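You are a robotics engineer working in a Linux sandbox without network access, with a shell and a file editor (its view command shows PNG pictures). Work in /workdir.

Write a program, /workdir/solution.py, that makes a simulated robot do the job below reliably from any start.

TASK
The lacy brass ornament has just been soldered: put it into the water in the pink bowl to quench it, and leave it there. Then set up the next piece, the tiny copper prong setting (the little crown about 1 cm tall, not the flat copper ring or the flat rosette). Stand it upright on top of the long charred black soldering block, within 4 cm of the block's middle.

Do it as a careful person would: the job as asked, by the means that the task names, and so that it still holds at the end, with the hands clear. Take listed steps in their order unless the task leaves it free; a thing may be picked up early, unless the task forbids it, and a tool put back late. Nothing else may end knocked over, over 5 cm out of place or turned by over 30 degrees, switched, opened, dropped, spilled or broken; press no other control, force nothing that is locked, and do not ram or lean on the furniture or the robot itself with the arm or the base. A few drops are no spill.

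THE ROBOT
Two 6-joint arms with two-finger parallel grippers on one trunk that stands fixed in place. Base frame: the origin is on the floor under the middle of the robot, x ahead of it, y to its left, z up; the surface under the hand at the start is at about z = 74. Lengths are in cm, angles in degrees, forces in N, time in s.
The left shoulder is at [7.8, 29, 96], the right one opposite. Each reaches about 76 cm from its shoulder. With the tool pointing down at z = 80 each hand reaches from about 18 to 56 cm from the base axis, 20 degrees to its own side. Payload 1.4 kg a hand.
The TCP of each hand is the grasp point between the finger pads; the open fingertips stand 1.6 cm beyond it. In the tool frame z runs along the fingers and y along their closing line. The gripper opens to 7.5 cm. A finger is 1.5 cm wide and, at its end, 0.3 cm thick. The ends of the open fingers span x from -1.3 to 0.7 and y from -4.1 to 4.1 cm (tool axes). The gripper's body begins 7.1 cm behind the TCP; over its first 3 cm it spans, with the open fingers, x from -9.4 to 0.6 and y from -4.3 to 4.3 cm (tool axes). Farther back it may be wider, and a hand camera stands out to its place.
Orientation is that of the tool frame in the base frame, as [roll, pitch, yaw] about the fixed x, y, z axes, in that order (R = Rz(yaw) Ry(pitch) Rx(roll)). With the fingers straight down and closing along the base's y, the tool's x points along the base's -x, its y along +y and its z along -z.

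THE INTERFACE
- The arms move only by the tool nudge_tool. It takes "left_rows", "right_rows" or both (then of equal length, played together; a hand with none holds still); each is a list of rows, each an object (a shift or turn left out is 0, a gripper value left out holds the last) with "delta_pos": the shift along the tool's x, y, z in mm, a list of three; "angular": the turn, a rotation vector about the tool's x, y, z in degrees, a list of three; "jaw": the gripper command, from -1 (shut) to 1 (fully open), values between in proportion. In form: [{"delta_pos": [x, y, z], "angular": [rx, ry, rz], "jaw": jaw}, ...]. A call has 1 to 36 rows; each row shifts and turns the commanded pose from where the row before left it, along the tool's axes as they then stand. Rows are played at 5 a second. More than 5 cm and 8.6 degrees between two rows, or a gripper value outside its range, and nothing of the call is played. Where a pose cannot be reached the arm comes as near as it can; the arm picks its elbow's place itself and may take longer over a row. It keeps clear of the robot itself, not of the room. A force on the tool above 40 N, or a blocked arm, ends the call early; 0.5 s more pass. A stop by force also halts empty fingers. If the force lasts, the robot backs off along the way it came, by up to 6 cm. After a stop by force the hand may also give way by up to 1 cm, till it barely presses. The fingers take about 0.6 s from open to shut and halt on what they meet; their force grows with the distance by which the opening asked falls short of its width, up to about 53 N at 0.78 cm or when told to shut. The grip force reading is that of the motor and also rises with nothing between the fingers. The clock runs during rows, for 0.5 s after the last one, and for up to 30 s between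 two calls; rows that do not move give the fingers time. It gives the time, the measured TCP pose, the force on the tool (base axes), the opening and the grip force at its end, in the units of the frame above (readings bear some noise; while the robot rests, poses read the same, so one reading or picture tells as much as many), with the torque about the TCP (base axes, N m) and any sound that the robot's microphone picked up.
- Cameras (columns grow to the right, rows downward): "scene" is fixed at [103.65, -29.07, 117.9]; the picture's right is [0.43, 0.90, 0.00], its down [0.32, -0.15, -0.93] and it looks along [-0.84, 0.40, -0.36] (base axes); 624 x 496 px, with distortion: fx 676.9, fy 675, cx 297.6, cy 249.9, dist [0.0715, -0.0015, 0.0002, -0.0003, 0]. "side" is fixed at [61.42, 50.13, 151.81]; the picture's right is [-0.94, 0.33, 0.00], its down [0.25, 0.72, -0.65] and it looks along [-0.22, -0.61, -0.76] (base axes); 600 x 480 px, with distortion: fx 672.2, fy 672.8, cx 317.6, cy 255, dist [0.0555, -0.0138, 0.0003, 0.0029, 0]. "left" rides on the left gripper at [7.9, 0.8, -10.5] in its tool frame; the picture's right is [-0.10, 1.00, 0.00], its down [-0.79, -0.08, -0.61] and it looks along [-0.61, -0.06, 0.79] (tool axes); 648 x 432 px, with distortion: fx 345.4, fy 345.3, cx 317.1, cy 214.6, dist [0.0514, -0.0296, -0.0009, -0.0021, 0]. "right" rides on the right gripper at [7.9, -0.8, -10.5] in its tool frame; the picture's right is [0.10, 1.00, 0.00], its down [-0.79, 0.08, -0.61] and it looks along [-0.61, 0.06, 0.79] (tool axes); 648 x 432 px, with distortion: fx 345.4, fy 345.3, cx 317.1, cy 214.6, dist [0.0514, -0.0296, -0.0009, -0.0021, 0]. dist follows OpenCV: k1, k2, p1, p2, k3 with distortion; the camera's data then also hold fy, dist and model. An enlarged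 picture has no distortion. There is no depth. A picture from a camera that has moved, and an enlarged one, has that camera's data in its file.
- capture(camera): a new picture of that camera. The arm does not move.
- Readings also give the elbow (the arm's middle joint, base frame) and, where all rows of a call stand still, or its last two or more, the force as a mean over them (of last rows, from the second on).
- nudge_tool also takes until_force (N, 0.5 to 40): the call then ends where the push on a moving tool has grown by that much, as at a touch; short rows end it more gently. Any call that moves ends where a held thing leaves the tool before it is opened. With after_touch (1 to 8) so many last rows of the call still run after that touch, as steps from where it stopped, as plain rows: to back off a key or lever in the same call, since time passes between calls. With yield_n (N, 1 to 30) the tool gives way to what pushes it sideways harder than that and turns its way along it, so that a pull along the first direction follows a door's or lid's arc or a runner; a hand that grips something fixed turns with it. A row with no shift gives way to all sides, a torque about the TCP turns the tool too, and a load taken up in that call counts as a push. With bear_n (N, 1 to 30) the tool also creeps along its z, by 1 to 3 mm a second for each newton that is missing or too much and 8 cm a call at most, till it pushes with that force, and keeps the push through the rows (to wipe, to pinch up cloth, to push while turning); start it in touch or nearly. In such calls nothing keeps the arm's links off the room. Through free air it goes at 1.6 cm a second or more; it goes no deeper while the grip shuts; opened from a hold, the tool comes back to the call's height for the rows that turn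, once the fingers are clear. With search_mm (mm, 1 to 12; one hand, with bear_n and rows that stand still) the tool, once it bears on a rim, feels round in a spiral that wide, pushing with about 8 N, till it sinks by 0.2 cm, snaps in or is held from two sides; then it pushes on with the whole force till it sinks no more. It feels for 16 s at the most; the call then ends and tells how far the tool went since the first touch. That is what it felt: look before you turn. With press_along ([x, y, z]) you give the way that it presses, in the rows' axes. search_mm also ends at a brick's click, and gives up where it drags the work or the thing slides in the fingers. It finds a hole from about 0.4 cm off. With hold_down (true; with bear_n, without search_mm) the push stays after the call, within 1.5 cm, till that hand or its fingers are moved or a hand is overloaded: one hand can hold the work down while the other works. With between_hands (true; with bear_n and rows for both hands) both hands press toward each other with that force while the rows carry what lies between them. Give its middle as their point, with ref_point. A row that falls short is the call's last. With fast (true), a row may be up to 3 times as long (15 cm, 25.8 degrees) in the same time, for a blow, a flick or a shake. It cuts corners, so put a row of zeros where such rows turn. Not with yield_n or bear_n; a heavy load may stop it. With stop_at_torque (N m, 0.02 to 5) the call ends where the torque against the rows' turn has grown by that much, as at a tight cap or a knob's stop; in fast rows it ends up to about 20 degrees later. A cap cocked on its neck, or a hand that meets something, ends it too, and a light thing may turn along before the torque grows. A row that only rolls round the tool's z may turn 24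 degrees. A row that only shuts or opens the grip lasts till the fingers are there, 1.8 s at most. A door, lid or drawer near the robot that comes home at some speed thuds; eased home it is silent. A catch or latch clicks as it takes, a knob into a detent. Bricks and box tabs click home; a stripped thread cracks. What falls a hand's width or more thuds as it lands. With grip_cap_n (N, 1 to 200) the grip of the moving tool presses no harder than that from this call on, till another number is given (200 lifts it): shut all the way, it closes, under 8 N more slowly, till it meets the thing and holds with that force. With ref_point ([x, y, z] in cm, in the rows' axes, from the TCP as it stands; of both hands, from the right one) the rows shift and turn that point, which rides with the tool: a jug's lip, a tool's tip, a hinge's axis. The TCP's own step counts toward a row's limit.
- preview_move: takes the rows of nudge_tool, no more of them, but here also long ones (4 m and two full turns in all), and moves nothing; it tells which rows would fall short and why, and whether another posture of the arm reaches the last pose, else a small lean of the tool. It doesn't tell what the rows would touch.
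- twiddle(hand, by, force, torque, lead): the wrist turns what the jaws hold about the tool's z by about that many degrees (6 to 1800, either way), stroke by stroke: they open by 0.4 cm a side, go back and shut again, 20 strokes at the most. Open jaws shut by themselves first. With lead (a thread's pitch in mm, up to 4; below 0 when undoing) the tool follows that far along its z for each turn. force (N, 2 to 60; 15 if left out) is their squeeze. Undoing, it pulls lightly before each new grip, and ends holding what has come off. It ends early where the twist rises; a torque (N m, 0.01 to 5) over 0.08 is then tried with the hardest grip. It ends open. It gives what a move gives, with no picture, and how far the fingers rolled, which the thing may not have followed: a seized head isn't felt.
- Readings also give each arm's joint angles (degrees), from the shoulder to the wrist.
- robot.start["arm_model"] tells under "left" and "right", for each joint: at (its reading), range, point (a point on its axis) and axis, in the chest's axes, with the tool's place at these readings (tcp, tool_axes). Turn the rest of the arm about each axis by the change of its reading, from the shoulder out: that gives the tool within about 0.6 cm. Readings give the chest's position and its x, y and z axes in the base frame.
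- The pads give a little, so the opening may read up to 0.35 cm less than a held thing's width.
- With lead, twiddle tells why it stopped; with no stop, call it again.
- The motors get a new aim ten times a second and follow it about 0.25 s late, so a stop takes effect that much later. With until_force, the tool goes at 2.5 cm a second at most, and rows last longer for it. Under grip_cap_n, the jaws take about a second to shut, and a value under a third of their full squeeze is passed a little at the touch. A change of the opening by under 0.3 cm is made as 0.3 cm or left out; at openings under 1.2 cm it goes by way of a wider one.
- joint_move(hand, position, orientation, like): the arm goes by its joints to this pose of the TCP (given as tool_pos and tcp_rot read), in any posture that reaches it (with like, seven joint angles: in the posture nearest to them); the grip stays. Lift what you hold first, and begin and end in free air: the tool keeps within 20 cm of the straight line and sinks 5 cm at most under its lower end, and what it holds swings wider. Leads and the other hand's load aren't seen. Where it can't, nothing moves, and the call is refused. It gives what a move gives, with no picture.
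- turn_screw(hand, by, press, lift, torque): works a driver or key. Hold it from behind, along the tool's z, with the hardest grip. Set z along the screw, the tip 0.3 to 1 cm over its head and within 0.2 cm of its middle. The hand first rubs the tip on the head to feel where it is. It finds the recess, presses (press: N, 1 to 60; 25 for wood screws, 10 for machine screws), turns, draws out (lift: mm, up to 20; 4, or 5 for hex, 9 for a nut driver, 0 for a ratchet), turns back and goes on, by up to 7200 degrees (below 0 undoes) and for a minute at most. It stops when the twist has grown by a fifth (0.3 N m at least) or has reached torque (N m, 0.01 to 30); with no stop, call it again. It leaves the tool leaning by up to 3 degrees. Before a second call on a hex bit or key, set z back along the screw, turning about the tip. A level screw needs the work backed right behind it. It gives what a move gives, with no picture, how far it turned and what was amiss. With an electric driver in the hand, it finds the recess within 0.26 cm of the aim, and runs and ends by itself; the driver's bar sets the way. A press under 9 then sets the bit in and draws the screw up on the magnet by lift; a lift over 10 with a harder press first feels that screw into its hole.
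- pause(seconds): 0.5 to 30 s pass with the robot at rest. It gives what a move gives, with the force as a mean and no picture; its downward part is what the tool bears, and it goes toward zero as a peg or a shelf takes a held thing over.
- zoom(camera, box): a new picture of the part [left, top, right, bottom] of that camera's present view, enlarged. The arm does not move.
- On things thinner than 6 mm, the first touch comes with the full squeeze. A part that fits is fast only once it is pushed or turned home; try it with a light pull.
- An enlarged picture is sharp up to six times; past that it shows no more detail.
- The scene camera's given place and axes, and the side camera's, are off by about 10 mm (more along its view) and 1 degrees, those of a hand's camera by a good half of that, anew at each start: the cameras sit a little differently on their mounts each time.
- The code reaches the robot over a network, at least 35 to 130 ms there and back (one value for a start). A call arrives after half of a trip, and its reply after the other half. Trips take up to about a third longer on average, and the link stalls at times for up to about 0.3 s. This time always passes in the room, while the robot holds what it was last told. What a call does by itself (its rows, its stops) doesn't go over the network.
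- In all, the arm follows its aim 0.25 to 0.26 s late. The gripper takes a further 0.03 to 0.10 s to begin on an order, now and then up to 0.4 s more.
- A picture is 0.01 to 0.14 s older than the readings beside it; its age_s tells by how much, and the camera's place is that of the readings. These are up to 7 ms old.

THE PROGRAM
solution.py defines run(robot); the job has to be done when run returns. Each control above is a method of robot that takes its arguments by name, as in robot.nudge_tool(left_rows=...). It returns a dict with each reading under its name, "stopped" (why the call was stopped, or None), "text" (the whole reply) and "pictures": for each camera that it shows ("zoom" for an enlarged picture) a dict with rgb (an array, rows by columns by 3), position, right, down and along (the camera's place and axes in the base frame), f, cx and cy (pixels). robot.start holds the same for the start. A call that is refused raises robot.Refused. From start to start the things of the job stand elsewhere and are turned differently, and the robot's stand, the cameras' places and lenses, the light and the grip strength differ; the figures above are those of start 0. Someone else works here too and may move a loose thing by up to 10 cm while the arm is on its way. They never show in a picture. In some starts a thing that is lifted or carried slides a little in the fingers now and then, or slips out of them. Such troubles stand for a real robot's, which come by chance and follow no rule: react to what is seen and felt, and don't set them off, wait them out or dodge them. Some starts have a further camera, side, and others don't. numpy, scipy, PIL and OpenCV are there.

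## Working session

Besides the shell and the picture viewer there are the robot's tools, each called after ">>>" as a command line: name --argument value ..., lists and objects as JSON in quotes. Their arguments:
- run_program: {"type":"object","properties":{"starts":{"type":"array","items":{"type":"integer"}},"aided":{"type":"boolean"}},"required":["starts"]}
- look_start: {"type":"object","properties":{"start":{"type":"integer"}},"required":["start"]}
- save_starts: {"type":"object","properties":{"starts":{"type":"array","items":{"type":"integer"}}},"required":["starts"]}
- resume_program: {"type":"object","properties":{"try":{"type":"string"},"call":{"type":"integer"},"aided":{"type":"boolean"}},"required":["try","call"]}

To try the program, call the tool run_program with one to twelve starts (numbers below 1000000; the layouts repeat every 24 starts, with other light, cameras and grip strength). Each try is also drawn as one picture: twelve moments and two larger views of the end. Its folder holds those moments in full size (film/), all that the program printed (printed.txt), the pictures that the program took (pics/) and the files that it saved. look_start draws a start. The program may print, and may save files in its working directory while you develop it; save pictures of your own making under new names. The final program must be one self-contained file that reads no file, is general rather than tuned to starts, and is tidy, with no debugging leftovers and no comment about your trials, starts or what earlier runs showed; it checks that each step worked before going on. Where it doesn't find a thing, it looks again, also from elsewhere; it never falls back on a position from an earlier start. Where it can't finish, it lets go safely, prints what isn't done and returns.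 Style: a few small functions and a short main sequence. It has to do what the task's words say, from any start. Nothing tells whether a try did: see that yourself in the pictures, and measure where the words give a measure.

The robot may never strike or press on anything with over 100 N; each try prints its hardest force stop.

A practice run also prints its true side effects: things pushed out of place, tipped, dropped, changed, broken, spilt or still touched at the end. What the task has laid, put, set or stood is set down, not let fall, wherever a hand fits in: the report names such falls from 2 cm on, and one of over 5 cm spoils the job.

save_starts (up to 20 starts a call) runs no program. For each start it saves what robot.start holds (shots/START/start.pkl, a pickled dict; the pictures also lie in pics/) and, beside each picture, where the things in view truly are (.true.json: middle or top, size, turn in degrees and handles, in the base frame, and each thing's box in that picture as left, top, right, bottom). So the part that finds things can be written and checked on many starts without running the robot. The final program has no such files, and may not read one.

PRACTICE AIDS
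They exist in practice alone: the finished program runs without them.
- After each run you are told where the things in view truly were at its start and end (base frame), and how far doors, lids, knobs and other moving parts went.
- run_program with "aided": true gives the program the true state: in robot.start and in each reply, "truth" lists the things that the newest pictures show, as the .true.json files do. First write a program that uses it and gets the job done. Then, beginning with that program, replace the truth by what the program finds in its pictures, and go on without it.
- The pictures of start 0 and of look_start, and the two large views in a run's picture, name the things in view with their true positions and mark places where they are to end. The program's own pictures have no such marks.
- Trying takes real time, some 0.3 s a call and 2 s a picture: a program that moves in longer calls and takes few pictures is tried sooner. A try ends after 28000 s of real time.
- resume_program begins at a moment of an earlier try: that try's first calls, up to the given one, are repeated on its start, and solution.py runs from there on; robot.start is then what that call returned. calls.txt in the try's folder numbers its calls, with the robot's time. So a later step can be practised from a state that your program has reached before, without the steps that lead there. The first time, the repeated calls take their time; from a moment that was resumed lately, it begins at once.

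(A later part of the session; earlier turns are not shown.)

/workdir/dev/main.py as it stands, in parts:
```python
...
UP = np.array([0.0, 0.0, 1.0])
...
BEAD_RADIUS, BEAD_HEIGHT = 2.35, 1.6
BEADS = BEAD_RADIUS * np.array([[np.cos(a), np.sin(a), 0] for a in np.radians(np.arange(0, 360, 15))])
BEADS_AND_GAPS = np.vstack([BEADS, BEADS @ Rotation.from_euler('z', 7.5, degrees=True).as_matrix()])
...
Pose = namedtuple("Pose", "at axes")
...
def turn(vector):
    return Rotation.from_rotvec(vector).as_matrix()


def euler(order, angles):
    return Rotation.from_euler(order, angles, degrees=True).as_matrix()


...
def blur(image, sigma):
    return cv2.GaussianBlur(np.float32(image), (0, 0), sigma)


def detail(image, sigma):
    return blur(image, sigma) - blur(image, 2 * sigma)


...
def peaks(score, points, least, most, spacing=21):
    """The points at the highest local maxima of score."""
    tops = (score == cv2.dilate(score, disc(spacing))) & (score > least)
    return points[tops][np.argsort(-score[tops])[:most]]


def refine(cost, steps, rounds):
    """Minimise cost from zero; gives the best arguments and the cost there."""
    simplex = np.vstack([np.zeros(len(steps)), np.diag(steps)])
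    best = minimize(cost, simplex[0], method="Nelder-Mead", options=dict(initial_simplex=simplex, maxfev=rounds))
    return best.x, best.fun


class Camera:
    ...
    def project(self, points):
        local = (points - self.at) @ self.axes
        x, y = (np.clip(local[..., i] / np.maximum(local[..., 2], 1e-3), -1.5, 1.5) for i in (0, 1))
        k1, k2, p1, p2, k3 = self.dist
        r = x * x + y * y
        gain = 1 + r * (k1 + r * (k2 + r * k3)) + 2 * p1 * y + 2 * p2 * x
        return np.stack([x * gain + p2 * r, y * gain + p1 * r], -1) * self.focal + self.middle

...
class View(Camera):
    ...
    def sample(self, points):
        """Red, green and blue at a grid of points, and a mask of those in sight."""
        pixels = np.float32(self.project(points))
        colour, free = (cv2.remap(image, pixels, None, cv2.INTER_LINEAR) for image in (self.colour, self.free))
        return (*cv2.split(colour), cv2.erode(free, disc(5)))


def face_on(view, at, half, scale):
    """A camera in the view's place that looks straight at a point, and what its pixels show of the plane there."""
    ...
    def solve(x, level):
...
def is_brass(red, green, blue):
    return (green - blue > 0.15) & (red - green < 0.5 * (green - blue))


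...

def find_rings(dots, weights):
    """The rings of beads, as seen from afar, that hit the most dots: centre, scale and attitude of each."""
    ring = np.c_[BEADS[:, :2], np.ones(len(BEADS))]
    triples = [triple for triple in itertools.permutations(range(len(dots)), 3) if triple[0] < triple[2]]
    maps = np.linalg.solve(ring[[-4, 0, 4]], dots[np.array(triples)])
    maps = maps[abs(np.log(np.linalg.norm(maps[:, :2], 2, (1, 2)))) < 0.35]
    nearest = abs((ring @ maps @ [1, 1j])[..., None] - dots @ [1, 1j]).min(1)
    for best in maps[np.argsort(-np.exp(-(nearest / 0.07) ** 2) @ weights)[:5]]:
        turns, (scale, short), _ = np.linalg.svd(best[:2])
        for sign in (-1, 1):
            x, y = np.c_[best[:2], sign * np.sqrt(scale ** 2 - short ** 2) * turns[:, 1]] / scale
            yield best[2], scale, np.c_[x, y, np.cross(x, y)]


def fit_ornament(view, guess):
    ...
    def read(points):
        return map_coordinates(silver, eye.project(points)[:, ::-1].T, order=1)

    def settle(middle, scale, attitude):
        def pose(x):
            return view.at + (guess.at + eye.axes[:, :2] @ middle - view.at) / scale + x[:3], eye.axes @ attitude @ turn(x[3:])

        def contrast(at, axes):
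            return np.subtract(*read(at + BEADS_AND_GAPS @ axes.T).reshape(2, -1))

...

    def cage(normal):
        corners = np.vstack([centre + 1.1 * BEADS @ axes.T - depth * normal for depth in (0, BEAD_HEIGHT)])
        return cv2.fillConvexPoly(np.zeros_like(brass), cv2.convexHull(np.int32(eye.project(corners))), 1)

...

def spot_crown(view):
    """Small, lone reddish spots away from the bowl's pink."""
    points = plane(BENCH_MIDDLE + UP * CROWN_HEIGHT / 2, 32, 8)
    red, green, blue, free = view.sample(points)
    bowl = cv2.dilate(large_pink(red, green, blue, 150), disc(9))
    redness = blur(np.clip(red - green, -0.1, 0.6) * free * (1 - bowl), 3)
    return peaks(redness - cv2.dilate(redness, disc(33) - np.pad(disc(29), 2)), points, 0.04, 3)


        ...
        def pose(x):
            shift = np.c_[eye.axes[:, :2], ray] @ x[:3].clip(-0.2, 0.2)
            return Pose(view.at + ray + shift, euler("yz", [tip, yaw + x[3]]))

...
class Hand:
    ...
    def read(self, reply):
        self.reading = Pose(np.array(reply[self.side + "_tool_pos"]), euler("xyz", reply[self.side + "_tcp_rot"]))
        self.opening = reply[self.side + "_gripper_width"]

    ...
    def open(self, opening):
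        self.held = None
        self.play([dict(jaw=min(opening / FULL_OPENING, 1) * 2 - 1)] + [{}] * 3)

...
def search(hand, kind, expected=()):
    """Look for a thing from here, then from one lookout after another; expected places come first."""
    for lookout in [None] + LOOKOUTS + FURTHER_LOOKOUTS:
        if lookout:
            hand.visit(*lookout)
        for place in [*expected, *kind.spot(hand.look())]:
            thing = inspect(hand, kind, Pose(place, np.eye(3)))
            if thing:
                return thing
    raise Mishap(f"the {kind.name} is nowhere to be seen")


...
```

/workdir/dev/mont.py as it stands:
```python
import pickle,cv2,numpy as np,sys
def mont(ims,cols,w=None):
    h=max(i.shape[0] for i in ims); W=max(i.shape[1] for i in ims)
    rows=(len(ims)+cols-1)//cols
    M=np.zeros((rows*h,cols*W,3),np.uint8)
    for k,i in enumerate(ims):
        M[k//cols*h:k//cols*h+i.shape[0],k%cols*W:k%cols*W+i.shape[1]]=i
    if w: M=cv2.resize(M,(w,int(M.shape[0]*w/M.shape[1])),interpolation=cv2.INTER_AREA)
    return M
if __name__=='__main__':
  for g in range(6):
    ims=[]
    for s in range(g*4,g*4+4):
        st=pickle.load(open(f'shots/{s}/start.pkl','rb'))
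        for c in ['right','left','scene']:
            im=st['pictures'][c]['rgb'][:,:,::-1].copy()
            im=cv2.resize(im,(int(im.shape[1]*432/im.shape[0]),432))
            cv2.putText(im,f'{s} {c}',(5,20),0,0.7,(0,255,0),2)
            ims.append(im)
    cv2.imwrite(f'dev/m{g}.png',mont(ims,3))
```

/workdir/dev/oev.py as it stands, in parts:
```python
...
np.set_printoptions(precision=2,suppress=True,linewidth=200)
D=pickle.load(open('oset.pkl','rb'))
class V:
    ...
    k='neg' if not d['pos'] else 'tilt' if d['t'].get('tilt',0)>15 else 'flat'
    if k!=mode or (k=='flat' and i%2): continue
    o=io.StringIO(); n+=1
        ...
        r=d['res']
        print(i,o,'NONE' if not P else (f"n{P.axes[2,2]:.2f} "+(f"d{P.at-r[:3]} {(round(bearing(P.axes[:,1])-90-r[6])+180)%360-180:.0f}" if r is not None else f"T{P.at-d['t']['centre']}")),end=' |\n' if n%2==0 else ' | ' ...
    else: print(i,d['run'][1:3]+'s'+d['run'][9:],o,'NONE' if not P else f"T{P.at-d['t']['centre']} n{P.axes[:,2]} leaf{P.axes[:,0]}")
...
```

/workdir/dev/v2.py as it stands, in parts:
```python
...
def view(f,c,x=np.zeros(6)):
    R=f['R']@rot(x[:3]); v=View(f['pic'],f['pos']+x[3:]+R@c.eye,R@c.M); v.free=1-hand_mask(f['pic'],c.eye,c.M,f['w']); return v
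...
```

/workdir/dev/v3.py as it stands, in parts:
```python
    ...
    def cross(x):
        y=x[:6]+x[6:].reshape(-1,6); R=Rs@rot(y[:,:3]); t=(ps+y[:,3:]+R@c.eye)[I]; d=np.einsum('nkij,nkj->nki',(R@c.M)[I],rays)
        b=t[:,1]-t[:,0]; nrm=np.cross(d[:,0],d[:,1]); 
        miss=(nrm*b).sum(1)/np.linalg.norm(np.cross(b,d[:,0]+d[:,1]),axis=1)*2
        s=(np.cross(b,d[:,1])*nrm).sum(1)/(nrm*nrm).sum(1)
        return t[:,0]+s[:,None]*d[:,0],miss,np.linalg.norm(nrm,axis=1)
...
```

View /workdir/dev/a.png

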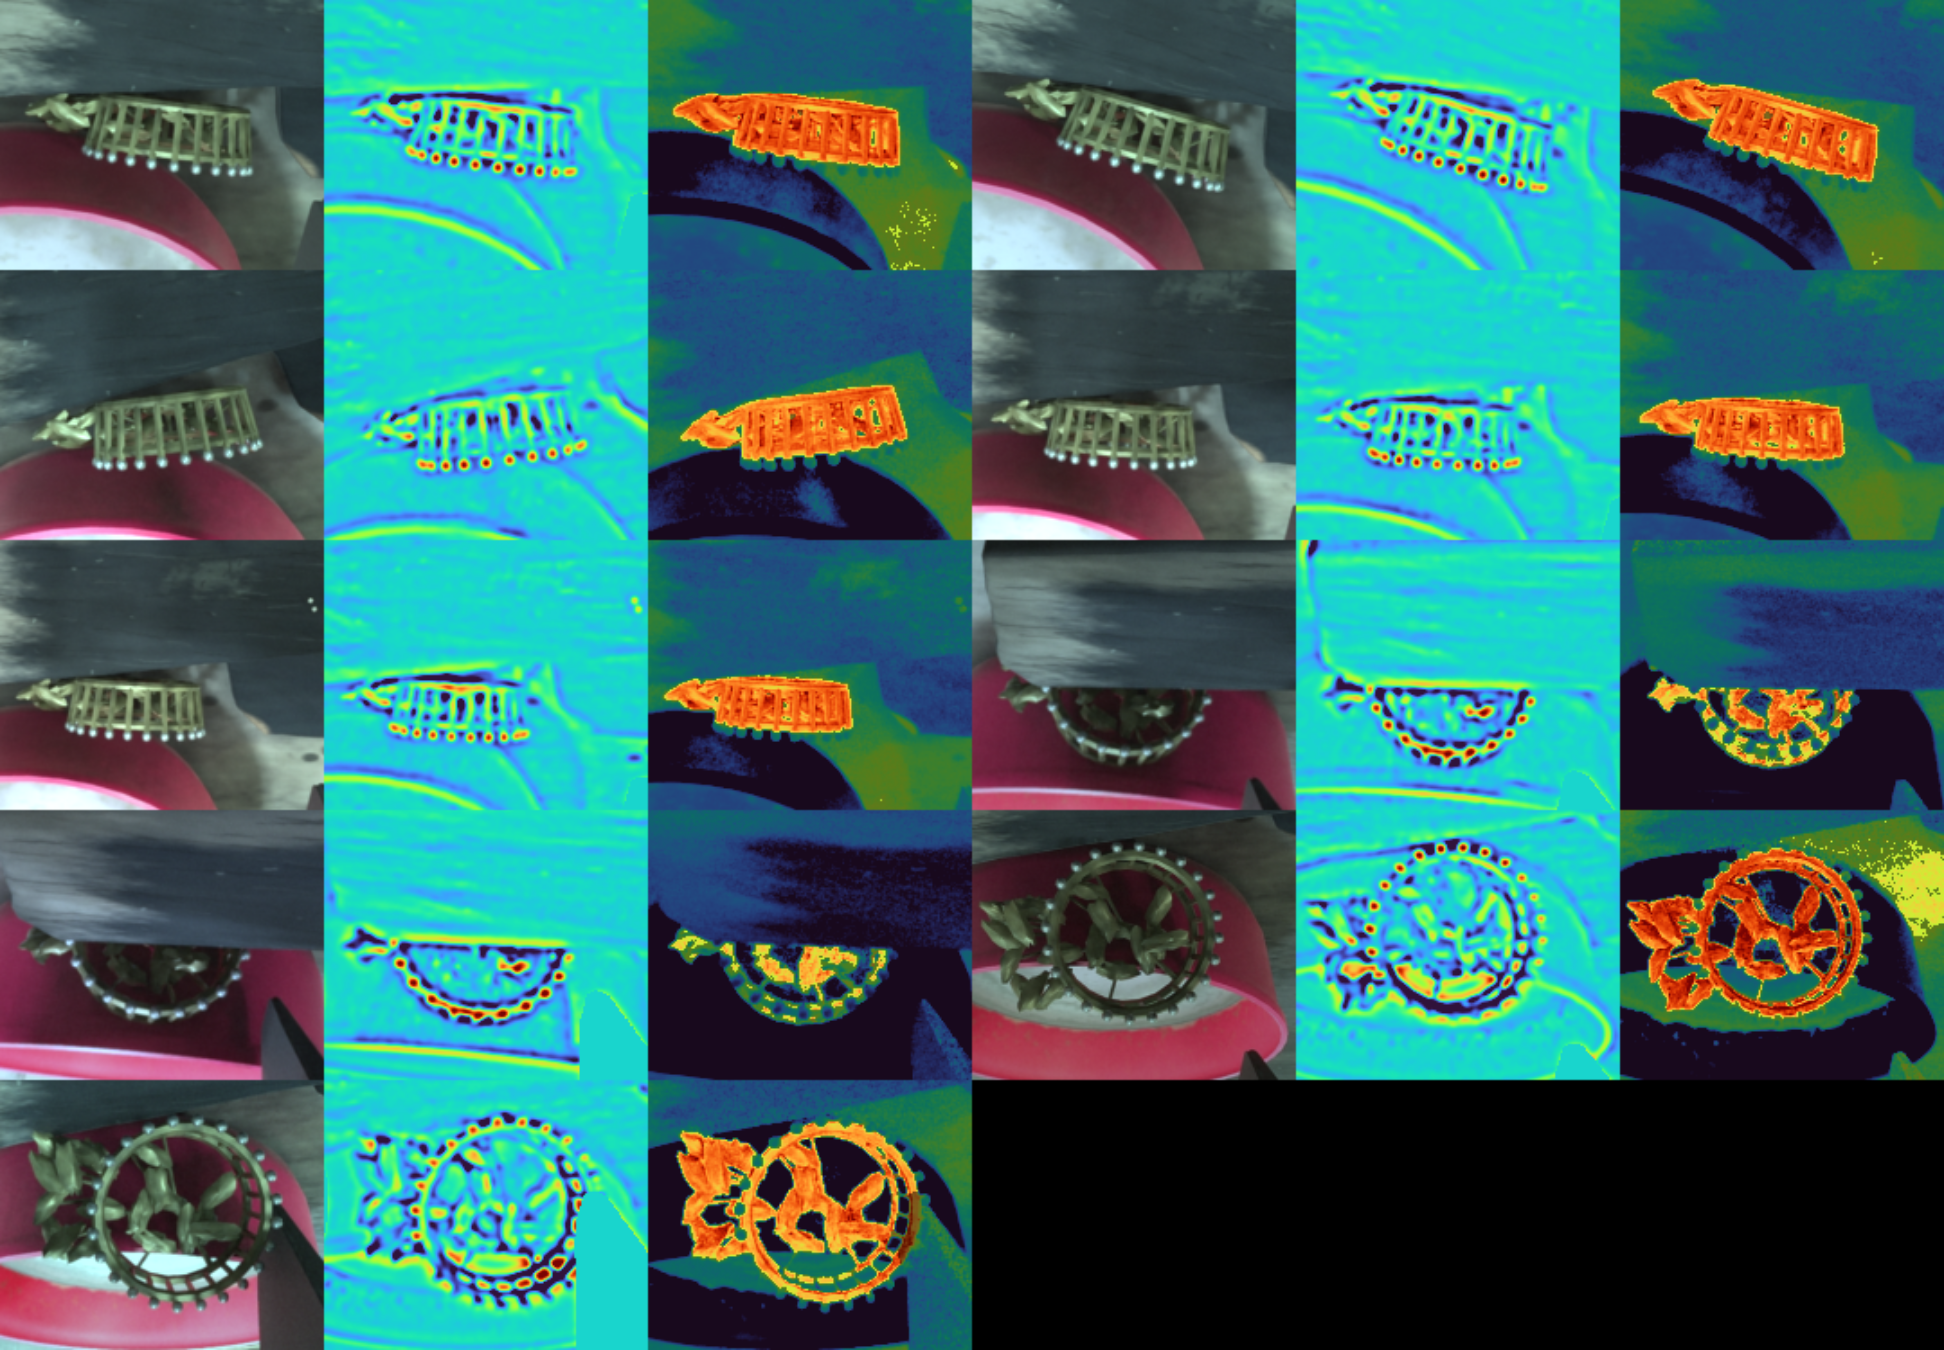

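```bash
cd /workdir/dev; python3 - <<'E'
s=open('main.py').read()
a=s.index('        def contrast(at, axes)'); b=s.index('    def cage(normal)')
new='''        def cost(x):
            at, axes = pose(x)
            pixels = eye.project(at + BEADS @ axes.T)
            shared = np.exp(-((pixels[:, None] - pixels) ** 2).sum(2) / 12).sum(1)
            return -np.mean(read(at + BEADS @ axes.T) * (1 - 0.1 * BEADS @ axes.T @ eye.axes[:, 2]) / shared)

        def contrast(at, axes):
            return np.subtract(*read(at + BEADS_AND_GAPS @ axes.T).reshape(2, -1))

        x, cost = refine(cost, [0.1, 0.1, 0.1] + [0.05] * 3, 500)
        return cost, np.sort(contrast(*pose(x)))[-10:].mean(), *pose(x)

'''
s=s[:a]+new+s[b:]
open('main.py','w').write(s)
E
python3 oev.py tilt | sed -E 's/\[[0-9. -]+\] ([0-9.]+) (T|N)/\1 \2/' | awk 'NR>24' & python3 oev.py neg > n.txt; wait; cat n.txt
```

```text
190 10s16 0.62 T[0.33 1.22 0.19] n[-0.99  0.13 -0.04] leaf[-0.13 -0.98  0.15]
191 10s16 0.63 T[0.72 0.55 0.6 ] n[-0.99  0.16 -0.05] leaf[-0.16 -0.97  0.15]
194 10s16 0.63 T[0.6  0.52 0.16] n[-0.99  0.15 -0.05] leaf[-0.14 -0.98 -0.1 ]
197 10s16 0.31 T[ 2.13  0.63 -0.02] n[-0.94  0.03 -0.33] leaf[-0.14  0.86  0.49]
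200 10s16 0.67 T[0.45 1.4  0.45] n[-0.99  0.13 -0.05] leaf[-0.13 -0.98  0.18]
212 10s9 0.48 T[ 0.25  0.7  -0.25] n[-0.73  0.3   0.61] leaf[-0.29 -0.95  0.12]
214 10s9 0.45 T[ 0.04  0.7  -0.06] n[-0.73  0.3   0.61] leaf[-0.3  -0.95  0.11]
218 10s9 0.43 T[ 0.26  0.84 -0.32] n[-0.73  0.28  0.62] leaf[-0.51 -0.83 -0.22]
220 10s9 0.48 T[ 0.61  0.26 -0.15] n[-0.74  0.3   0.61] leaf[-0.29 -0.95  0.12]
223 10s9 0.47 T[ 0.38  0.42 -0.22] n[-0.74  0.32  0.6 ] leaf[-0.29 -0.95  0.14]
224 10s9 0.35 T[ 0.7   0.37 -0.67] n[-0.75  0.32  0.58] leaf[-0.08 -0.91  0.4 ]
227 10s9 0.53 T[ 0.41  0.76 -0.23] n[-0.74  0.26  0.62] leaf[-0.26 -0.96  0.09]
237 11s13 0.55 T[-0.24  0.69  0.16] n[-0.99  0.06 -0.1 ] leaf[-0.06 -1.   -0.03]
238 11s13 0.41 T[ 0.11  0.78 -0.08] n[-0.99  0.05 -0.12] leaf[ 0.02 -0.84 -0.54]
239 11s13 0.35 T[ 0.1   0.63 -0.15] n[-0.99  0.06 -0.12] leaf[-0.08 -0.99  0.14]
240 11s13 0.21 NONE
242 11s13 0.19 NONE
249 11s16 0.5 T[ 0.26  0.88 -0.14] n[-0.86  0.26  0.44] leaf[-0.19 -0.96  0.2 ]
250 11s16 0.6 T[0.24 1.   0.32] n[-0.82  0.3   0.48] leaf[-0.43 -0.88 -0.2 ]
251 11s16 0.57 T[0.32 0.83 0.25] n[-0.83  0.31  0.46] leaf[-0.4  -0.91 -0.09]
252 11s16 0.54 T[0.29 0.89 0.22] n[-0.83  0.32  0.45] leaf[-0.5  -0.78 -0.38]
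253 11s16 0.53 T[0.28 0.91 0.24] n[-0.82  0.38  0.44] leaf[-0.33 -0.93  0.18]
259 11s9 0.44 T[ 0.25  0.69 -0.1 ] n[-0.78  0.31  0.55] leaf[-0.4  -0.91 -0.06]
260 11s9 0.43 T[ 0.14  0.59 -0.13] n[-0.76  0.34  0.55] leaf[-0.42 -0.9  -0.03]
261 11s9 0.47 T[ 0.2   0.48 -0.09] n[-0.75  0.37  0.54] leaf[-0.46 -0.88 -0.04]
262 11s9 0.49 T[ 0.22  0.53 -0.06] n[-0.76  0.36  0.53] leaf[-0.46 -0.88 -0.06]
263 11s9 0.51 T[ 0.12  0.64 -0.  ] n[-0.81  0.37  0.46] leaf[-0.46 -0.88 -0.1 ]
285 14s27 0.4 T[-0.18  1.7   0.21] n[ 0.86 -0.    0.52] leaf[ 0.04 -1.   -0.07]
288 14s27 0.22 NONE
290 14s27 0.42 T[-0.66  2.03  0.46] n[0.86 0.   0.51] leaf[ 0.09 -0.98 -0.15]
292 14s27 0.4 T[0.04 1.52 0.62] n[ 0.86 -0.01  0.5 ] leaf[-0.02 -1.    0.02]
295 14s27 0.35 T[-0.08  0.82  0.67] n[0.87 0.01 0.48] leaf[ 0.14 -0.96 -0.23]
300 14s27 0.47 T[-1.89  2.32  1.58] n[0.9  0.06 0.42] leaf[ 0.13 -0.98 -0.14]
301 14s27 0.35 T[-0.33  1.53  0.57] n[0.85 0.   0.52] leaf[-0.15 -0.96  0.24]
303 14s27 0.38 T[ 0.05  1.32 -0.03] n[0.86 0.   0.51] leaf[ 0.05 -1.   -0.08]
305 14s27 0.35 T[-0.61  0.79  0.41] n[0.86 0.   0.51] leaf[ 0.25 -0.88 -0.41]
308 14s27 0.33 T[-0.31  1.47  0.62] n[ 0.85 -0.01  0.52] leaf[-0.07 -0.99  0.1 ]
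309 14s27 0.33 T[-0.15  1.48  0.63] n[ 0.84 -0.01  0.54] leaf[ 0.   -1.   -0.02]
310 14s27 0.35 T[-0.22  1.55  0.6 ] n[ 0.84 -0.    0.54] leaf[-0.06 -0.99  0.09]
0.5990922564551944
['[0.02 0.03 0.01 0.02] 0.09', '[0.04 0.05 0.06 0.05] 0.09', '[0.1 0.08 0.07 0.08] 0.09', '[0.02 0.02 0.01 0.02] 0.07', '[0.04 0.04 0.06 0.02] 0.06', '[0.04 0.04 0.04 0.07] 0.06', '[0.05 0.04 0.02 0.02] 0.05', '[0.09 0.04 0.04 0.04] 0.05', '[0.09 0.1 0.07 0.08] 0.05', '[0.02 0.03 0.02 0.03] 0.05', '[0.07 0.07 0.07 0.09] 0.05', '[0.06 0.06 0.05 0.05] 0.05', '[0.03 0.03 0.03 0.03] 0.05', '[0.06 0.04 0.05 0.05] 0.05', '[0.04 0.03 0.02 0.03] 0.05']
0.3203391603061131
```

```bash
cd /workdir/dev; python3 - <<'E'
s=open('main.py').read()
a=s.index('def find_rings'); b=s.index('def spot_crown')
new='''def guess_rings(dots, weights):
    """The rings of beads, as seen from afar, that hit the most dots: middle, scale and attitude of each."""
    ring = np.c_[BEADS[:, :2], np.ones(len(BEADS))]
    triples = [triple for triple in itertools.permutations(range(len(dots)), 3) if triple[0] < triple[2]]
    maps = np.linalg.solve(ring[[-4, 0, 4]], dots[np.array(triples)])
    maps = maps[abs(np.log(np.linalg.norm(maps[:, :2], 2, (1, 2)) + 1e-9)) < 0.35]
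    nearest = abs((ring @ maps @ [1, 1j])[..., None] - dots @ [1, 1j]).min(1)
    for best in maps[np.argsort(-np.exp(-(nearest / 0.07) ** 2) @ weights)[:5]]:
        turns, (scale, short), _ = np.linalg.svd(best[:2])
        for sign in (-1, 1):
            x, y = np.c_[best[:2], sign * np.sqrt(scale ** 2 - short ** 2) * turns[:, 1]] / scale
            yield best[2], scale, np.c_[x, y, np.cross(x, y)]


def fit_beads(eye, at, silver, dots):
    """The pose of the ring of beads in a picture of silveriness centred on at; None if it is not clear."""
    def read(points):
        return map_coordinates(silver, eye.project(points)[:, ::-1].T, order=1)

    def settle(middle, scale, attitude):
        def pose(x):
            ray = (at + eye.axes[:, :2] @ middle - eye.at) / scale
            return Pose(eye.at + ray + x[:3], eye.axes @ attitude @ turn(x[3:]))

        x, cost = refine(lambda x: -shine(*pose(x)), [0.1] * 3 + [0.05] * 3, 500)
        return cost, pose(x)

    def shine(centre, axes):
        """Beads that hide one another count once, and those on the far side less."""
        spokes = BEADS @ axes.T
        pixels = eye.project(centre + spokes)
        shared = np.exp(-((pixels[:, None] - pixels) ** 2).sum(2) / 12).sum(1)
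        return np.mean(read(centre + spokes) * (1 - 0.1 * spokes @ eye.axes[:, 2]) / shared)

    fits = len(dots) > 7 and [settle(*ring) for ring in guess_rings((dots - at) @ eye.axes[:, :2], read(dots))]
    if not fits:
        return None
    _, ring = min(fits, key=lambda fit: fit[0])
    beads, gaps = (read(ring.at + BEADS @ (ring.axes @ euler("z", angle)).T) for angle in (0, 180 / len(BEADS)))
    print('   beads', np.sort(beads - gaps)[-10:].mean().round(2))  # DBG
    return ring if np.sort(beads - gaps)[-10:].mean() > 0.24 else None


def fit_ornament(view, guess):
    """The ornament's pose: at its cage's centre, z toward its silver beads and x toward its leaves."""
    eye, points = face_on(view, guess.at, 6, 20)
    red, green, blue, free = view.sample(points)
    silver, brass = detail(1.5 * blue - 0.8 * green, 1.5) * free, is_brass(red, green, blue) * free
    ring = fit_beads(eye, guess.at, silver, peaks(silver * (blur(brass, 6) > 0.1), points, 0.04, 32, 5))
    if not ring:
        return None

    def cage(normal):
        corners = np.vstack([ring.at + 1.1 * BEADS @ ring.axes.T - depth * normal for depth in (0, BEAD_HEIGHT)])
        return cv2.fillConvexPoly(np.zeros_like(brass), cv2.convexHull(np.int32(eye.project(corners))), 1)

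    normal = max(ring.axes[:, 2], -ring.axes[:, 2], key=lambda normal: (cage(normal) * (brass - 0.4)).sum())
    centre, rays = ring.at - BEAD_HEIGHT / 2 * normal, points[brass > cage(normal)] - view.at
    leaves = view.at - centre + rays * ((centre - view.at) @ normal / (rays @ normal))[:, None]
    across = np.cross(normal, leaves[np.linalg.norm(leaves, axis=1) < 4.5].sum(0) + 1e-6)
    across /= np.linalg.norm(across)
    return Pose(centre, np.c_[np.cross(across, normal), across, normal])


'''
s=s[:a]+new+s[b:]
import re
s=re.sub(r"BEADS_AND_GAPS = .*\n","",s)
open('main.py','w').write(s)
E
python3 oev.py flat; grep -n "" /workdir/runs/014_start27/calls.txt | sed -n 30,42p; grep -n -B2 -A3 "drop at" /workdir/runs/011_start13/out.txt | cut -c1-200
```

```text
2 0.49 n1.00 d[-0.01 -0.01  0.79] -1 | 4 0.42 n1.00 d[ 0.01 -0.    0.69] -1 |
10 0.15 NONE | 14 0.1 NONE |
34 0.46 n1.00 d[0.   0.   0.78] 0 | 36 0.47 n1.00 d[-0.02  0.    0.77] 0 |
38 0.12 NONE | 40  NONE |
48 0.15 NONE | 50 0.07 NONE |
54 0.44 n1.00 d[ 0.   -0.03  0.86] 0 | 56 0.47 n1.00 d[-0.01 -0.01  0.79] 0 |
58 0.4 n1.00 d[0.03 0.13 0.66] -1 | 60 0.48 n1.00 d[-0.01  0.01  0.77] -1 |
62 0.47 n1.00 d[-0.   -0.03  0.81] 0 | 64 0.44 n1.00 d[ 0.   -0.01  0.76] 0 |
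66 0.46 n1.00 d[-0.   -0.05  0.84] 0 | 68 0.47 n1.00 d[-0.01 -0.03  0.8 ] -1 |
70 0.48 n1.00 d[-0.   -0.03  0.82] -1 | 72 0.48 n1.00 d[-0.   -0.04  0.82] 0 |
74 0.43 n1.00 d[-0.01 -0.02  0.84] -1 | 76 0.47 n1.00 d[-0.01  0.01  0.77] -1 |
78 0.49 n1.00 d[ 0.01 -0.    0.77] -1 | 80 0.47 n1.00 d[ 0.   -0.01  0.79] 4 |
82 0.47 n1.00 d[-0.    0.    0.77] 12 | 84 0.51 n1.00 d[0.08 0.02 0.76] 1 |
86 0.46 n1.00 d[0.01 0.01 0.77] 19 | 88 0.37 n0.99 d[0.27 0.66 0.04] -2 |
90 0.47 n1.00 d[-0.01 -0.05  0.87] -1 | 92 0.47 n1.00 d[-0.02 -0.05  0.83] -1 |
94 0.44 n1.00 d[-0.02 -0.04  0.82] 0 | 96 0.47 n1.00 d[-0.   -0.02  0.79] -1 |
98 0.37 n-0.14 d[-0.26  0.78 -0.21] -170 | 100 0.48 n1.00 d[0.  0.  0.8] 0 |
102 0.51 n1.00 d[-0.01 -0.02  0.8 ] 0 | 104 0.44 n1.00 d[-0.06 -0.05  0.87] -1 |
106 0.45 n1.00 d[-0.01  0.01  0.78] 0 | 108 0.39 n0.99 d[0.19 0.66 0.06] -6 |
130 0.42 n1.00 d[ 0.08 -0.    0.64] -1 | 132 0.47 n1.00 d[-0.01 -0.05  0.81] -1 |
134 0.47 n1.00 d[-0.   -0.02  0.77] -1 | 156 0.44 n1.00 d[-0.11 -0.08  0.93] 0 |
158 0.46 n1.00 d[ 0.   -0.03  0.81] -1 | 160 0.45 n1.00 d[0.03 0.05 0.73] -1 |
178 0.45 n1.00 d[-0.03 -0.02  0.88] -1 | 180 0.46 n1.00 d[-0.01  0.01  0.79] 0 |
182 0.47 n1.00 d[-0.01 -0.06  0.84] -1 | 208 0.43 n1.00 d[-0.01 -0.03  0.81] 0 |
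210 0.44 n1.00 d[-0.02 -0.02  0.79] -1 | 232 0.45 n1.00 d[-0.01  0.01 -0.  ] 0 |
234 0.46 n1.00 d[-0.01 -0.02  0.02] 0 | 236 0.37 n0.99 d[ 0.25  0.58 -0.73] -6 |
244 0.46 n1.00 d[-0.   -0.    0.01] 0 | 246 0.46 n1.00 d[-0.01 -0.01  0.  ] 0 |
254 0.39 n1.00 d[ 0.05 -0.01 -0.04] 0 | 256 0.43 n1.00 d[ 0.   -0.01  0.02] 0 |
258 0.38 n1.00 d[-0.   -0.16  0.14] -1 | 264 0.44 n1.00 d[ 0.07  0.02 -0.1 ] 0 |
266 0.46 n1.00 d[0. 0. 0.] 0 | 268 0.4 n1.00 d[-0.01  0.26 -0.23] 1 |
270 0.47 n1.00 d[ 0.01  0.   -0.01] 0 | 272 0.46 n1.00 d[0. 0. 0.] 0 |
274 0.42 n1.00 d[-0.    0.   -0.01] 0 | 276 0.47 n1.00 d[-0.   -0.   -0.01] 0 |
278 0.44 n1.00 d[-0.    0.07 -0.12] 1 | 280 0.45 n1.00 d[ 0.   -0.03  0.03] 0 |
282 0.44 n1.00 d[-0.  0. -0.] 0 | 312 0.45 n1.00 d[ 0.    0.02 -0.01] 1 |
314 0.46 n1.00 d[ 0.   -0.01  0.01] 0 | 316 0.41 n1.00 d[ 0.1   0.02 -0.16] 1 |
318 0.47 n1.00 d[ 0.01  0.   -0.01] 0 | 320 0.35 n0.99 d[ 0.29  0.51 -0.74] -11 |
322 0.47 n1.00 d[-0.03  0.03 -0.04] 0 | 324 0.46 n1.00 d[-0.01 -0.   -0.01] 0 |
326 0.44 n1.00 d[ 0.02  0.01 -0.01] 0 | 328 0.46 n1.00 d[ 0.01 -0.04  0.05] 0 |
330 0.41 n0.99 d[ 0.05 -0.18 -0.15] -2 | 0.5509966627343909
30:30 33.7 s nudge_tool
31:31 34.7 s nudge_tool
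32:32 36.0 s nudge_tool
33:33 36.8 s nudge_tool
34:34 36.9 s zoom
35:35 39.7 s nudge_tool
36:36 41.3 s nudge_tool
37:37 44.1 s nudge_tool
38:38 45.7 s nudge_tool
39:39 45.8 s capture
40:40 47.2 s nudge_tool
41:41 47.4 s capture
42:42 49.0 s nudge_tool
27-   go r [35.14 -3.33 82.88] err [-0.05 -0.14 -0.07] 0.7
28-  [pic 11 call 32]   go r [41.68 -5.75 82.81] err [0.   0.09 0.13] 0.7
29:! drop at [41.68 -5.66 82.94] 0.4854168289189453
30-! dropped on purpose
31-   go r [ 28. -16.  97.] err [ 0.57  0.26 -0.28] 0.8
32-  [pic 12 call 39]   go r [28. -4. 97.] err [-0.2  -0.39  0.23] 0.8
```

```bash
cd /workdir/dev; python3 - <<'E'
s=open('main.py').read()
a=s.index('def guess_rings'); b=s.index('def fit_ornament')
new='''def rings_through(eye, dots):
    """Centres and axes of all rings that have three of their beads, each four from the next, in line with dots."""
    local, found = (dots - eye.at) @ eye.axes, []
    for a, b, c in itertools.permutations(range(len(dots)), 3):
        if a < c and max(np.linalg.norm(local[[a, c]] - local[b], axis=1)) < 1.5 * BEAD_RADIUS:
            rays = local[[a, b, c], :2] / local[[a, b, c], 2:]
            _, turns, shifts = cv2.solveP3P(BEADS[[-4, 0, 4]], rays, np.eye(3), None, cv2.SOLVEPNP_AP3P)
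            found += [np.r_[s, t].ravel() for s, t in zip(shifts, turns) if 0.7 < s[2, 0] / local[0, 2] < 1.4]
    found = np.reshape(found, (-1, 6))
    return eye.at + found[:, :3] @ eye.axes.T, eye.axes @ turn(found[:, 3:])


def fit_beads(eye, silver, dots):
    """The pose of the ring of beads in a picture of silveriness; None if it does not show clearly."""
    def read(pixels):
        return map_coordinates(silver, [pixels[..., 1], pixels[..., 0]], order=1)

    def shine(centre, axes):
        """Beads that hide one another count once, and those on the far side less."""
        spokes = BEADS @ axes.swapaxes(-1, -2)
        pixels = eye.project(centre[..., None, :] + spokes)
        spots = np.complex64(pixels @ [1, 1j])
        shared = np.exp(-abs(spots[..., None] - spots[..., None, :]) ** 2 / 12).sum(-1)
        return np.mean(read(pixels) * (1 - 0.1 * spokes @ eye.axes[:, 2]) / shared, -1)

    def settle(centre, axes):
        x, _ = refine(lambda x: -shine(centre + x[:3], axes @ turn(x[3:])), [0.1] * 3 + [0.05] * 3, 500)
        return Pose(centre + x[:3], axes @ turn(x[3:]))

    centres, axes = rings_through(eye, dots)
    if not len(centres):
        return None
    ring = max((settle(centres[i], axes[i]) for i in np.argsort(-shine(centres, axes))[:6]), key=lambda ring: shine(*ring))
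    beads, gaps = (read(eye.project(ring.at + BEADS @ (ring.axes @ euler("z", angle)).T)) for angle in (0, 7.5))
    print('   beads', np.sort(beads - gaps)[-10:].mean().round(2))  # DBG
    return ring if np.sort(beads - gaps)[-10:].mean() > 0.24 else None


'''
s=s[:a]+new+s[b:]
s=s.replace("fit_beads(eye, guess.at, silver,","fit_beads(eye, silver,")
open('main.py','w').write(s)
s=open('oev.py').read()
s=s.replace("d{P.at-r[:3]}","d{P.at-r[:3]-UP*0.8*(d['run']<'011')}").replace("(k=='flat' and i%2)","(k=='flat' and np.linalg.norm(d['at']-d['guess'])>15.5)")
open('oev.py','w').write(s)
E
python3 -c "
from scipy.spatial.transform import Rotation; import numpy as np,scipy; print(scipy.__version__, Rotation.from_rotvec(np.zeros((0,3))).as_matrix().shape)"
python3 oev.py tilt | awk 'NR>27' & (python3 oev.py neg; python3 oev.py flat) > n.txt; wait; cat n.txt
```

```text
1.16.1 (0, 3, 3)
197 10s16 0.24 T[ 2.6   1.22 -1.16] n[-0.98  0.05 -0.18] leaf[-0.07  0.8   0.6 ]
200 10s16 0.67 T[0.46 1.4  0.44] n[-0.99  0.12 -0.05] leaf[-0.13 -0.98  0.17]
212 10s9 0.48 T[ 0.25  0.7  -0.26] n[-0.73  0.3   0.61] leaf[-0.29 -0.95  0.12]
214 10s9 0.45 T[ 0.05  0.7  -0.06] n[-0.73  0.3   0.61] leaf[-0.3  -0.95  0.11]
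218 10s9 0.43 T[ 0.24  0.84 -0.29] n[-0.73  0.29  0.62] leaf[-0.51 -0.83 -0.22]
220 10s9 0.48 T[ 0.61  0.26 -0.15] n[-0.74  0.3   0.61] leaf[-0.29 -0.95  0.12]
223 10s9 0.47 T[ 0.38  0.42 -0.21] n[-0.74  0.32  0.6 ] leaf[-0.3  -0.95  0.14]
224 10s9 0.34 T[ 0.73  0.4  -0.72] n[-0.75  0.32  0.58] leaf[-0.07 -0.91  0.4 ]
227 10s9 0.53 T[ 0.43  0.75 -0.25] n[-0.73  0.26  0.63] leaf[-0.26 -0.96  0.1 ]
237 11s13 0.55 T[-0.24  0.69  0.17] n[-0.99  0.06 -0.1 ] leaf[-0.06 -1.   -0.03]
238 11s13 0.41 T[ 0.11  0.78 -0.07] n[-0.99  0.05 -0.12] leaf[ 0.02 -0.84 -0.54]
239 11s13 0.35 T[ 0.1   0.63 -0.15] n[-0.99  0.06 -0.12] leaf[-0.08 -0.99  0.14]
240 11s13 0.32 T[ 0.15  0.72 -0.09] n[-0.99  0.07 -0.11] leaf[-0.08 -0.99  0.13]
242 11s13 0.38 T[ 0.16  0.53 -0.11] n[-1.    0.07 -0.05] leaf[-0.08 -0.99  0.14]
249 11s16 0.5 T[ 0.22  0.86 -0.09] n[-0.86  0.26  0.44] leaf[-0.19 -0.96  0.2 ]
250 11s16 0.6 T[0.24 1.   0.32] n[-0.82  0.3   0.48] leaf[-0.43 -0.88 -0.2 ]
251 11s16 0.58 T[0.32 0.83 0.25] n[-0.83  0.31  0.46] leaf[-0.4  -0.91 -0.09]
252 11s16 0.54 T[0.29 0.89 0.22] n[-0.83  0.32  0.45] leaf[-0.51 -0.77 -0.38]
253 11s16 0.52 T[0.28 0.91 0.24] n[-0.82  0.38  0.44] leaf[-0.33 -0.93  0.18]
259 11s9 0.44 T[ 0.25  0.69 -0.09] n[-0.78  0.31  0.55] leaf[-0.4  -0.91 -0.06]
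260 11s9 0.44 T[ 0.14  0.59 -0.13] n[-0.76  0.34  0.55] leaf[-0.43 -0.9  -0.03]
261 11s9 0.47 T[ 0.21  0.48 -0.09] n[-0.76  0.37  0.54] leaf[-0.46 -0.89 -0.05]
262 11s9 0.49 T[ 0.21  0.53 -0.05] n[-0.76  0.37  0.53] leaf[-0.47 -0.88 -0.06]
263 11s9 0.5 T[0.1  0.65 0.01] n[-0.81  0.37  0.45] leaf[-0.46 -0.88 -0.1 ]
285 14s27 0.4 T[-0.19  1.7   0.22] n[ 0.86 -0.    0.52] leaf[ 0.04 -1.   -0.08]
288 14s27 0.24 NONE
290 14s27 0.44 T[-0.49  2.05  0.25] n[0.86 0.   0.51] leaf[ 0.09 -0.98 -0.15]
292 14s27 0.41 T[0.05 1.52 0.61] n[ 0.86 -0.01  0.5 ] leaf[-0.03 -1.    0.03]
295 14s27 0.35 T[0.02 0.88 0.53] n[0.87 0.01 0.49] leaf[ 0.14 -0.96 -0.23]
300 14s27 0.43 T[-1.38  2.2   1.  ] n[0.9  0.06 0.43] leaf[ 0.14 -0.98 -0.16]
301 14s27 0.36 T[-0.27  1.54  0.5 ] n[ 0.85 -0.01  0.52] leaf[-0.15 -0.96  0.23]
303 14s27 0.35 T[-0.31  1.51  0.53] n[ 0.86 -0.    0.51] leaf[-0.06 -0.99  0.09]
305 14s27 0.37 T[-0.55  0.84  0.34] n[0.86 0.   0.51] leaf[ 0.25 -0.87 -0.42]
308 14s27 0.34 T[-0.31  1.47  0.61] n[ 0.85 -0.01  0.52] leaf[-0.07 -0.99  0.1 ]
309 14s27 0.33 T[-0.15  1.48  0.64] n[ 0.84 -0.01  0.54] leaf[ 0.   -1.   -0.02]
310 14s27 0.36 T[-0.18  1.52  0.6 ] n[ 0.84 -0.01  0.55] leaf[-0.11 -0.98  0.15]
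1.207514456340245
['0.13', '0.12', '0.12', '0.09', '0.06', '0.05', '0.05', '0.05', '0.05', '0.05', '0.04', '0.04', '0.04', '0.04', '0.04']
0.4145664487566267
5 0.48 n1.00 d[-0.01  0.01 -0.06] -1 | 37 0.47 n1.00 d[-0.01 -0.05  0.01] 0 |
57 0.47 n1.00 d[ 0.   -0.   -0.01] 0 | 58 0.45 n1.00 d[-0.01 -0.04 -0.01] -1 |
63 0.47 n1.00 d[-0.01 -0.07  0.02] -1 | 68 0.47 n1.00 d[-0.01 -0.03 -0.  ] -1 |
82 0.47 n1.00 d[-0.    0.01 -0.03] 12 | 83 0.47 n1.00 d[ 0.01 -0.01 -0.03] 46 |
87 0.46 n1.00 d[ 0.01 -0.   -0.02] 47 | 88 0.46 n1.00 d[-0.    0.03 -0.05] 51 |
93 0.47 n1.00 d[-0.02 -0.03  0.02] -1 | 98 0.47 n1.00 d[-0.   -0.04 -0.  ] -2 |
103 0.51 n1.00 d[-0.01  0.01 -0.02] 0 | 108 0.46 n1.00 d[-0.02  0.02 -0.04] -1 |
134 0.47 n1.00 d[-0.01 -0.05 -0.01] -1 | 160 0.47 n1.00 d[ 0.01 -0.04  0.01] -1 |
182 0.48 n1.00 d[-0.01 -0.06  0.04] -1 | 211 0.44 n1.00 d[-0.01 -0.1   0.05] -1 |
235 0.46 n1.00 d[-0.01 -0.01  0.01] 0 | 236 0.45 n1.00 d[ 0.   -0.    0.01] 0 |
246 0.46 n1.00 d[-0.01 -0.01  0.  ] 0 | 247 0.48 n1.00 d[-0.   -0.01  0.01] 0 |
258 0.42 n1.00 d[-0.01 -0.04  0.04] 0 | 268 0.45 n1.00 d[ 0.   -0.    0.01] 0 |
272 0.46 n1.00 d[0. 0. 0.] 0 | 273 0.45 n1.00 d[ 0.  0. -0.] 0 |
277 0.45 n1.00 d[-0. -0.  0.] 0 | 278 0.47 n1.00 d[-0. -0. -0.] 0 |
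283 0.44 n1.00 d[ 0.   -0.01  0.01] 0 | 314 0.46 n1.00 d[ 0.   -0.01  0.01] 0 |
315 0.46 n1.00 d[-0.    0.01 -0.  ] 1 | 319 0.47 n1.00 d[-0.  0. -0.] 1 |
320 0.45 n1.00 d[-0.    0.01 -0.  ] 0 | 323 0.46 n1.00 d[-0.02  0.   -0.01] 0 |
324 0.46 n1.00 d[-0.01 -0.   -0.01] 0 | 325 0.45 n1.00 d[-0.    0.04 -0.04] 0 |
329 0.46 n1.00 d[-0.   -0.    0.01] 0 | 330 0.46 n1.00 d[-0.01 -0.01  0.  ] 0 |
0.892995232029965
```

```bash
cd /workdir/dev; cat > osil.py <<'E'
import pickle,sys
from main import *
from mont import mont
D=pickle.load(open('oset.pkl','rb')); ims=[]
class V:
    def __init__(s,d): s.at,s.axes,s.c=d['at'],d['axes'],d['col'].astype(np.float32)
    def sample(s,p): return s.c[...,0],s.c[...,1],s.c[...,2],np.uint8(s.c[...,3])
for i in eval(sys.argv[1]):
    d=D[i]; c=d['col'].astype(np.float32); red,green,blue,free=c.transpose(2,0,1)
    brass=is_brass(red, green, blue) * free
    a=np.uint8(np.clip(np.exp(c[...,2::-1])*80,0,255)).copy()
    e=cv2.applyColorMap(np.uint8(np.clip((green-blue)/0.6+0.3,0,1)*255),cv2.COLORMAP_TURBO); e[brass==0]//=2
    P=fit_ornament(V(d),Pose(d['guess'],np.eye(3))); eye,_=face_on(V(d),d['guess'],6,20)
    if P: q=np.int32(eye.project(np.array([P.at,P.at+4*P.axes[:,0]]))); cv2.line(a,q[0],q[1],(0,0,255),1)
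    cv2.putText(a,f"{i} {d['run']}",(2,16),0,0.5,(0,255,0),1)
    ims.append(np.hstack([a,e]))
cv2.imwrite('a.png',mont(ims,4))
E
python3 osil.py "79,80,81,82,83,84,85,86,87,88,98,320" >/dev/null
```

```text
(no output)
```

View /workdir/dev/a.png

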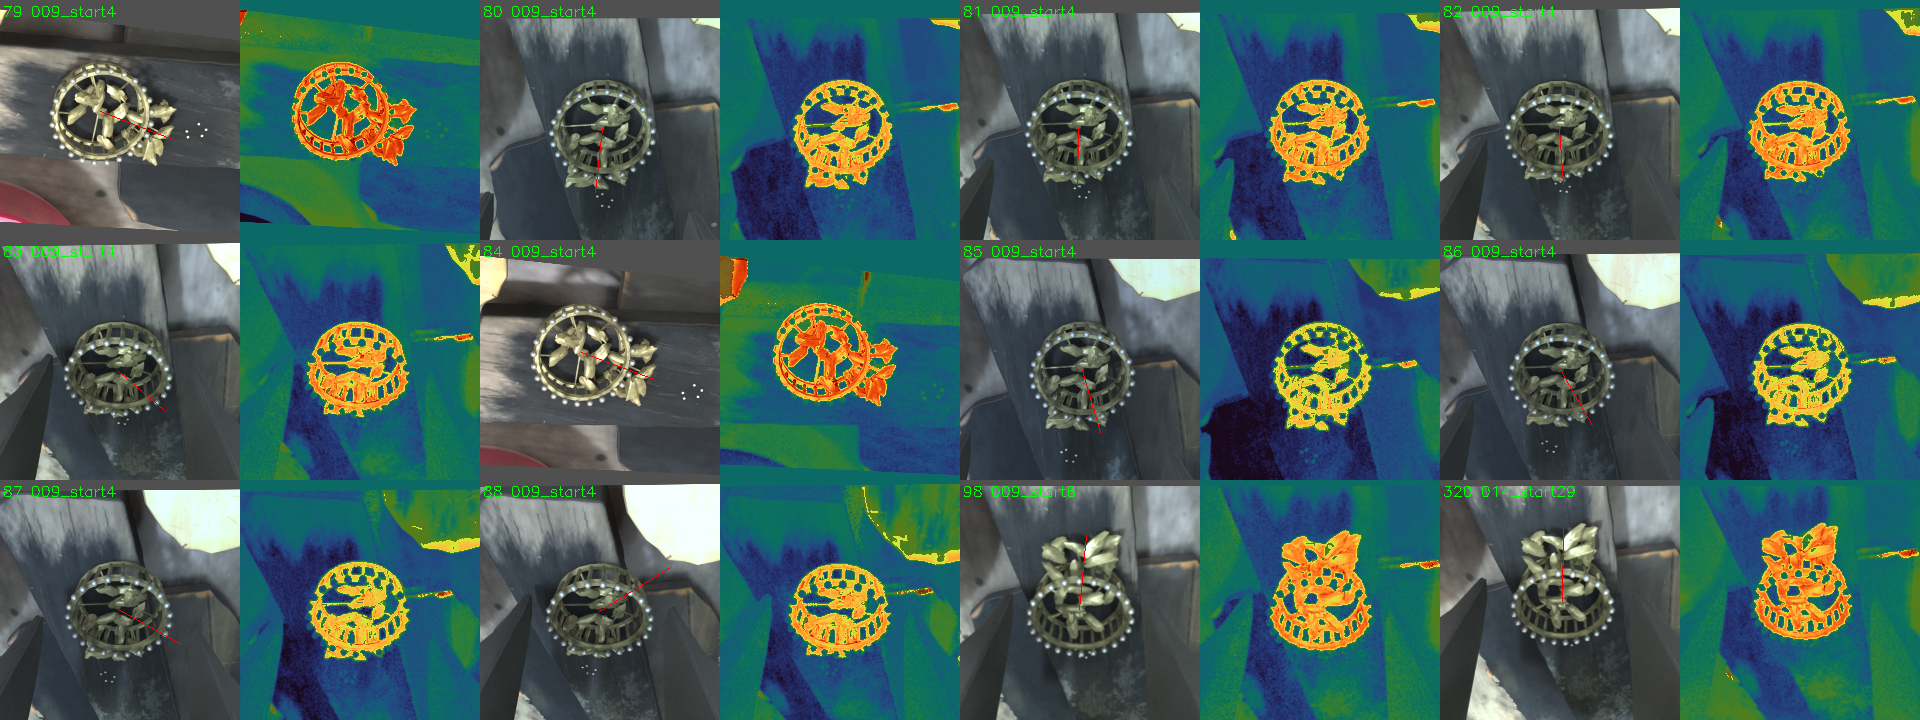

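```bash
cd /workdir/dev; python3 - <<'E'
s=open('main.py').read()
old=s[s.index("    centre, rays = ring.at - BEAD_HEIGHT"):s.index("def spot_crown")]
new='''    attached = cv2.connectedComponents(brass | cage(normal))[1]
    rays = points[np.isin(attached, attached[cage(normal) > 0]) > cage(normal)] - view.at
    centre = ring.at - BEAD_HEIGHT / 2 * normal
    leaves = view.at - centre + rays * ((centre - view.at) @ normal / (rays @ normal))[:, None]
    across = np.cross(normal, leaves[np.linalg.norm(leaves, axis=1) < 4.5].sum(0) + 1500 * guess.axes[:, 0] + 1e-6)
    across /= np.linalg.norm(across)
    return Pose(centre, np.c_[np.cross(across, normal), across, normal])


'''
s=s.replace(old,new)
s=s.replace("Pose(place, np.eye(3))","Pose(place, np.diag(UP))")
open('main.py','w').write(s)
E
sed -i 's/np.eye(3)/np.diag(UP)/' osil.py oev.py; python3 osil.py "79,80,81,82,83,84,85,86,87,88,98,320,237,238,240,242,252,253,285,301" >/dev/null
```

```text
(no output)
```

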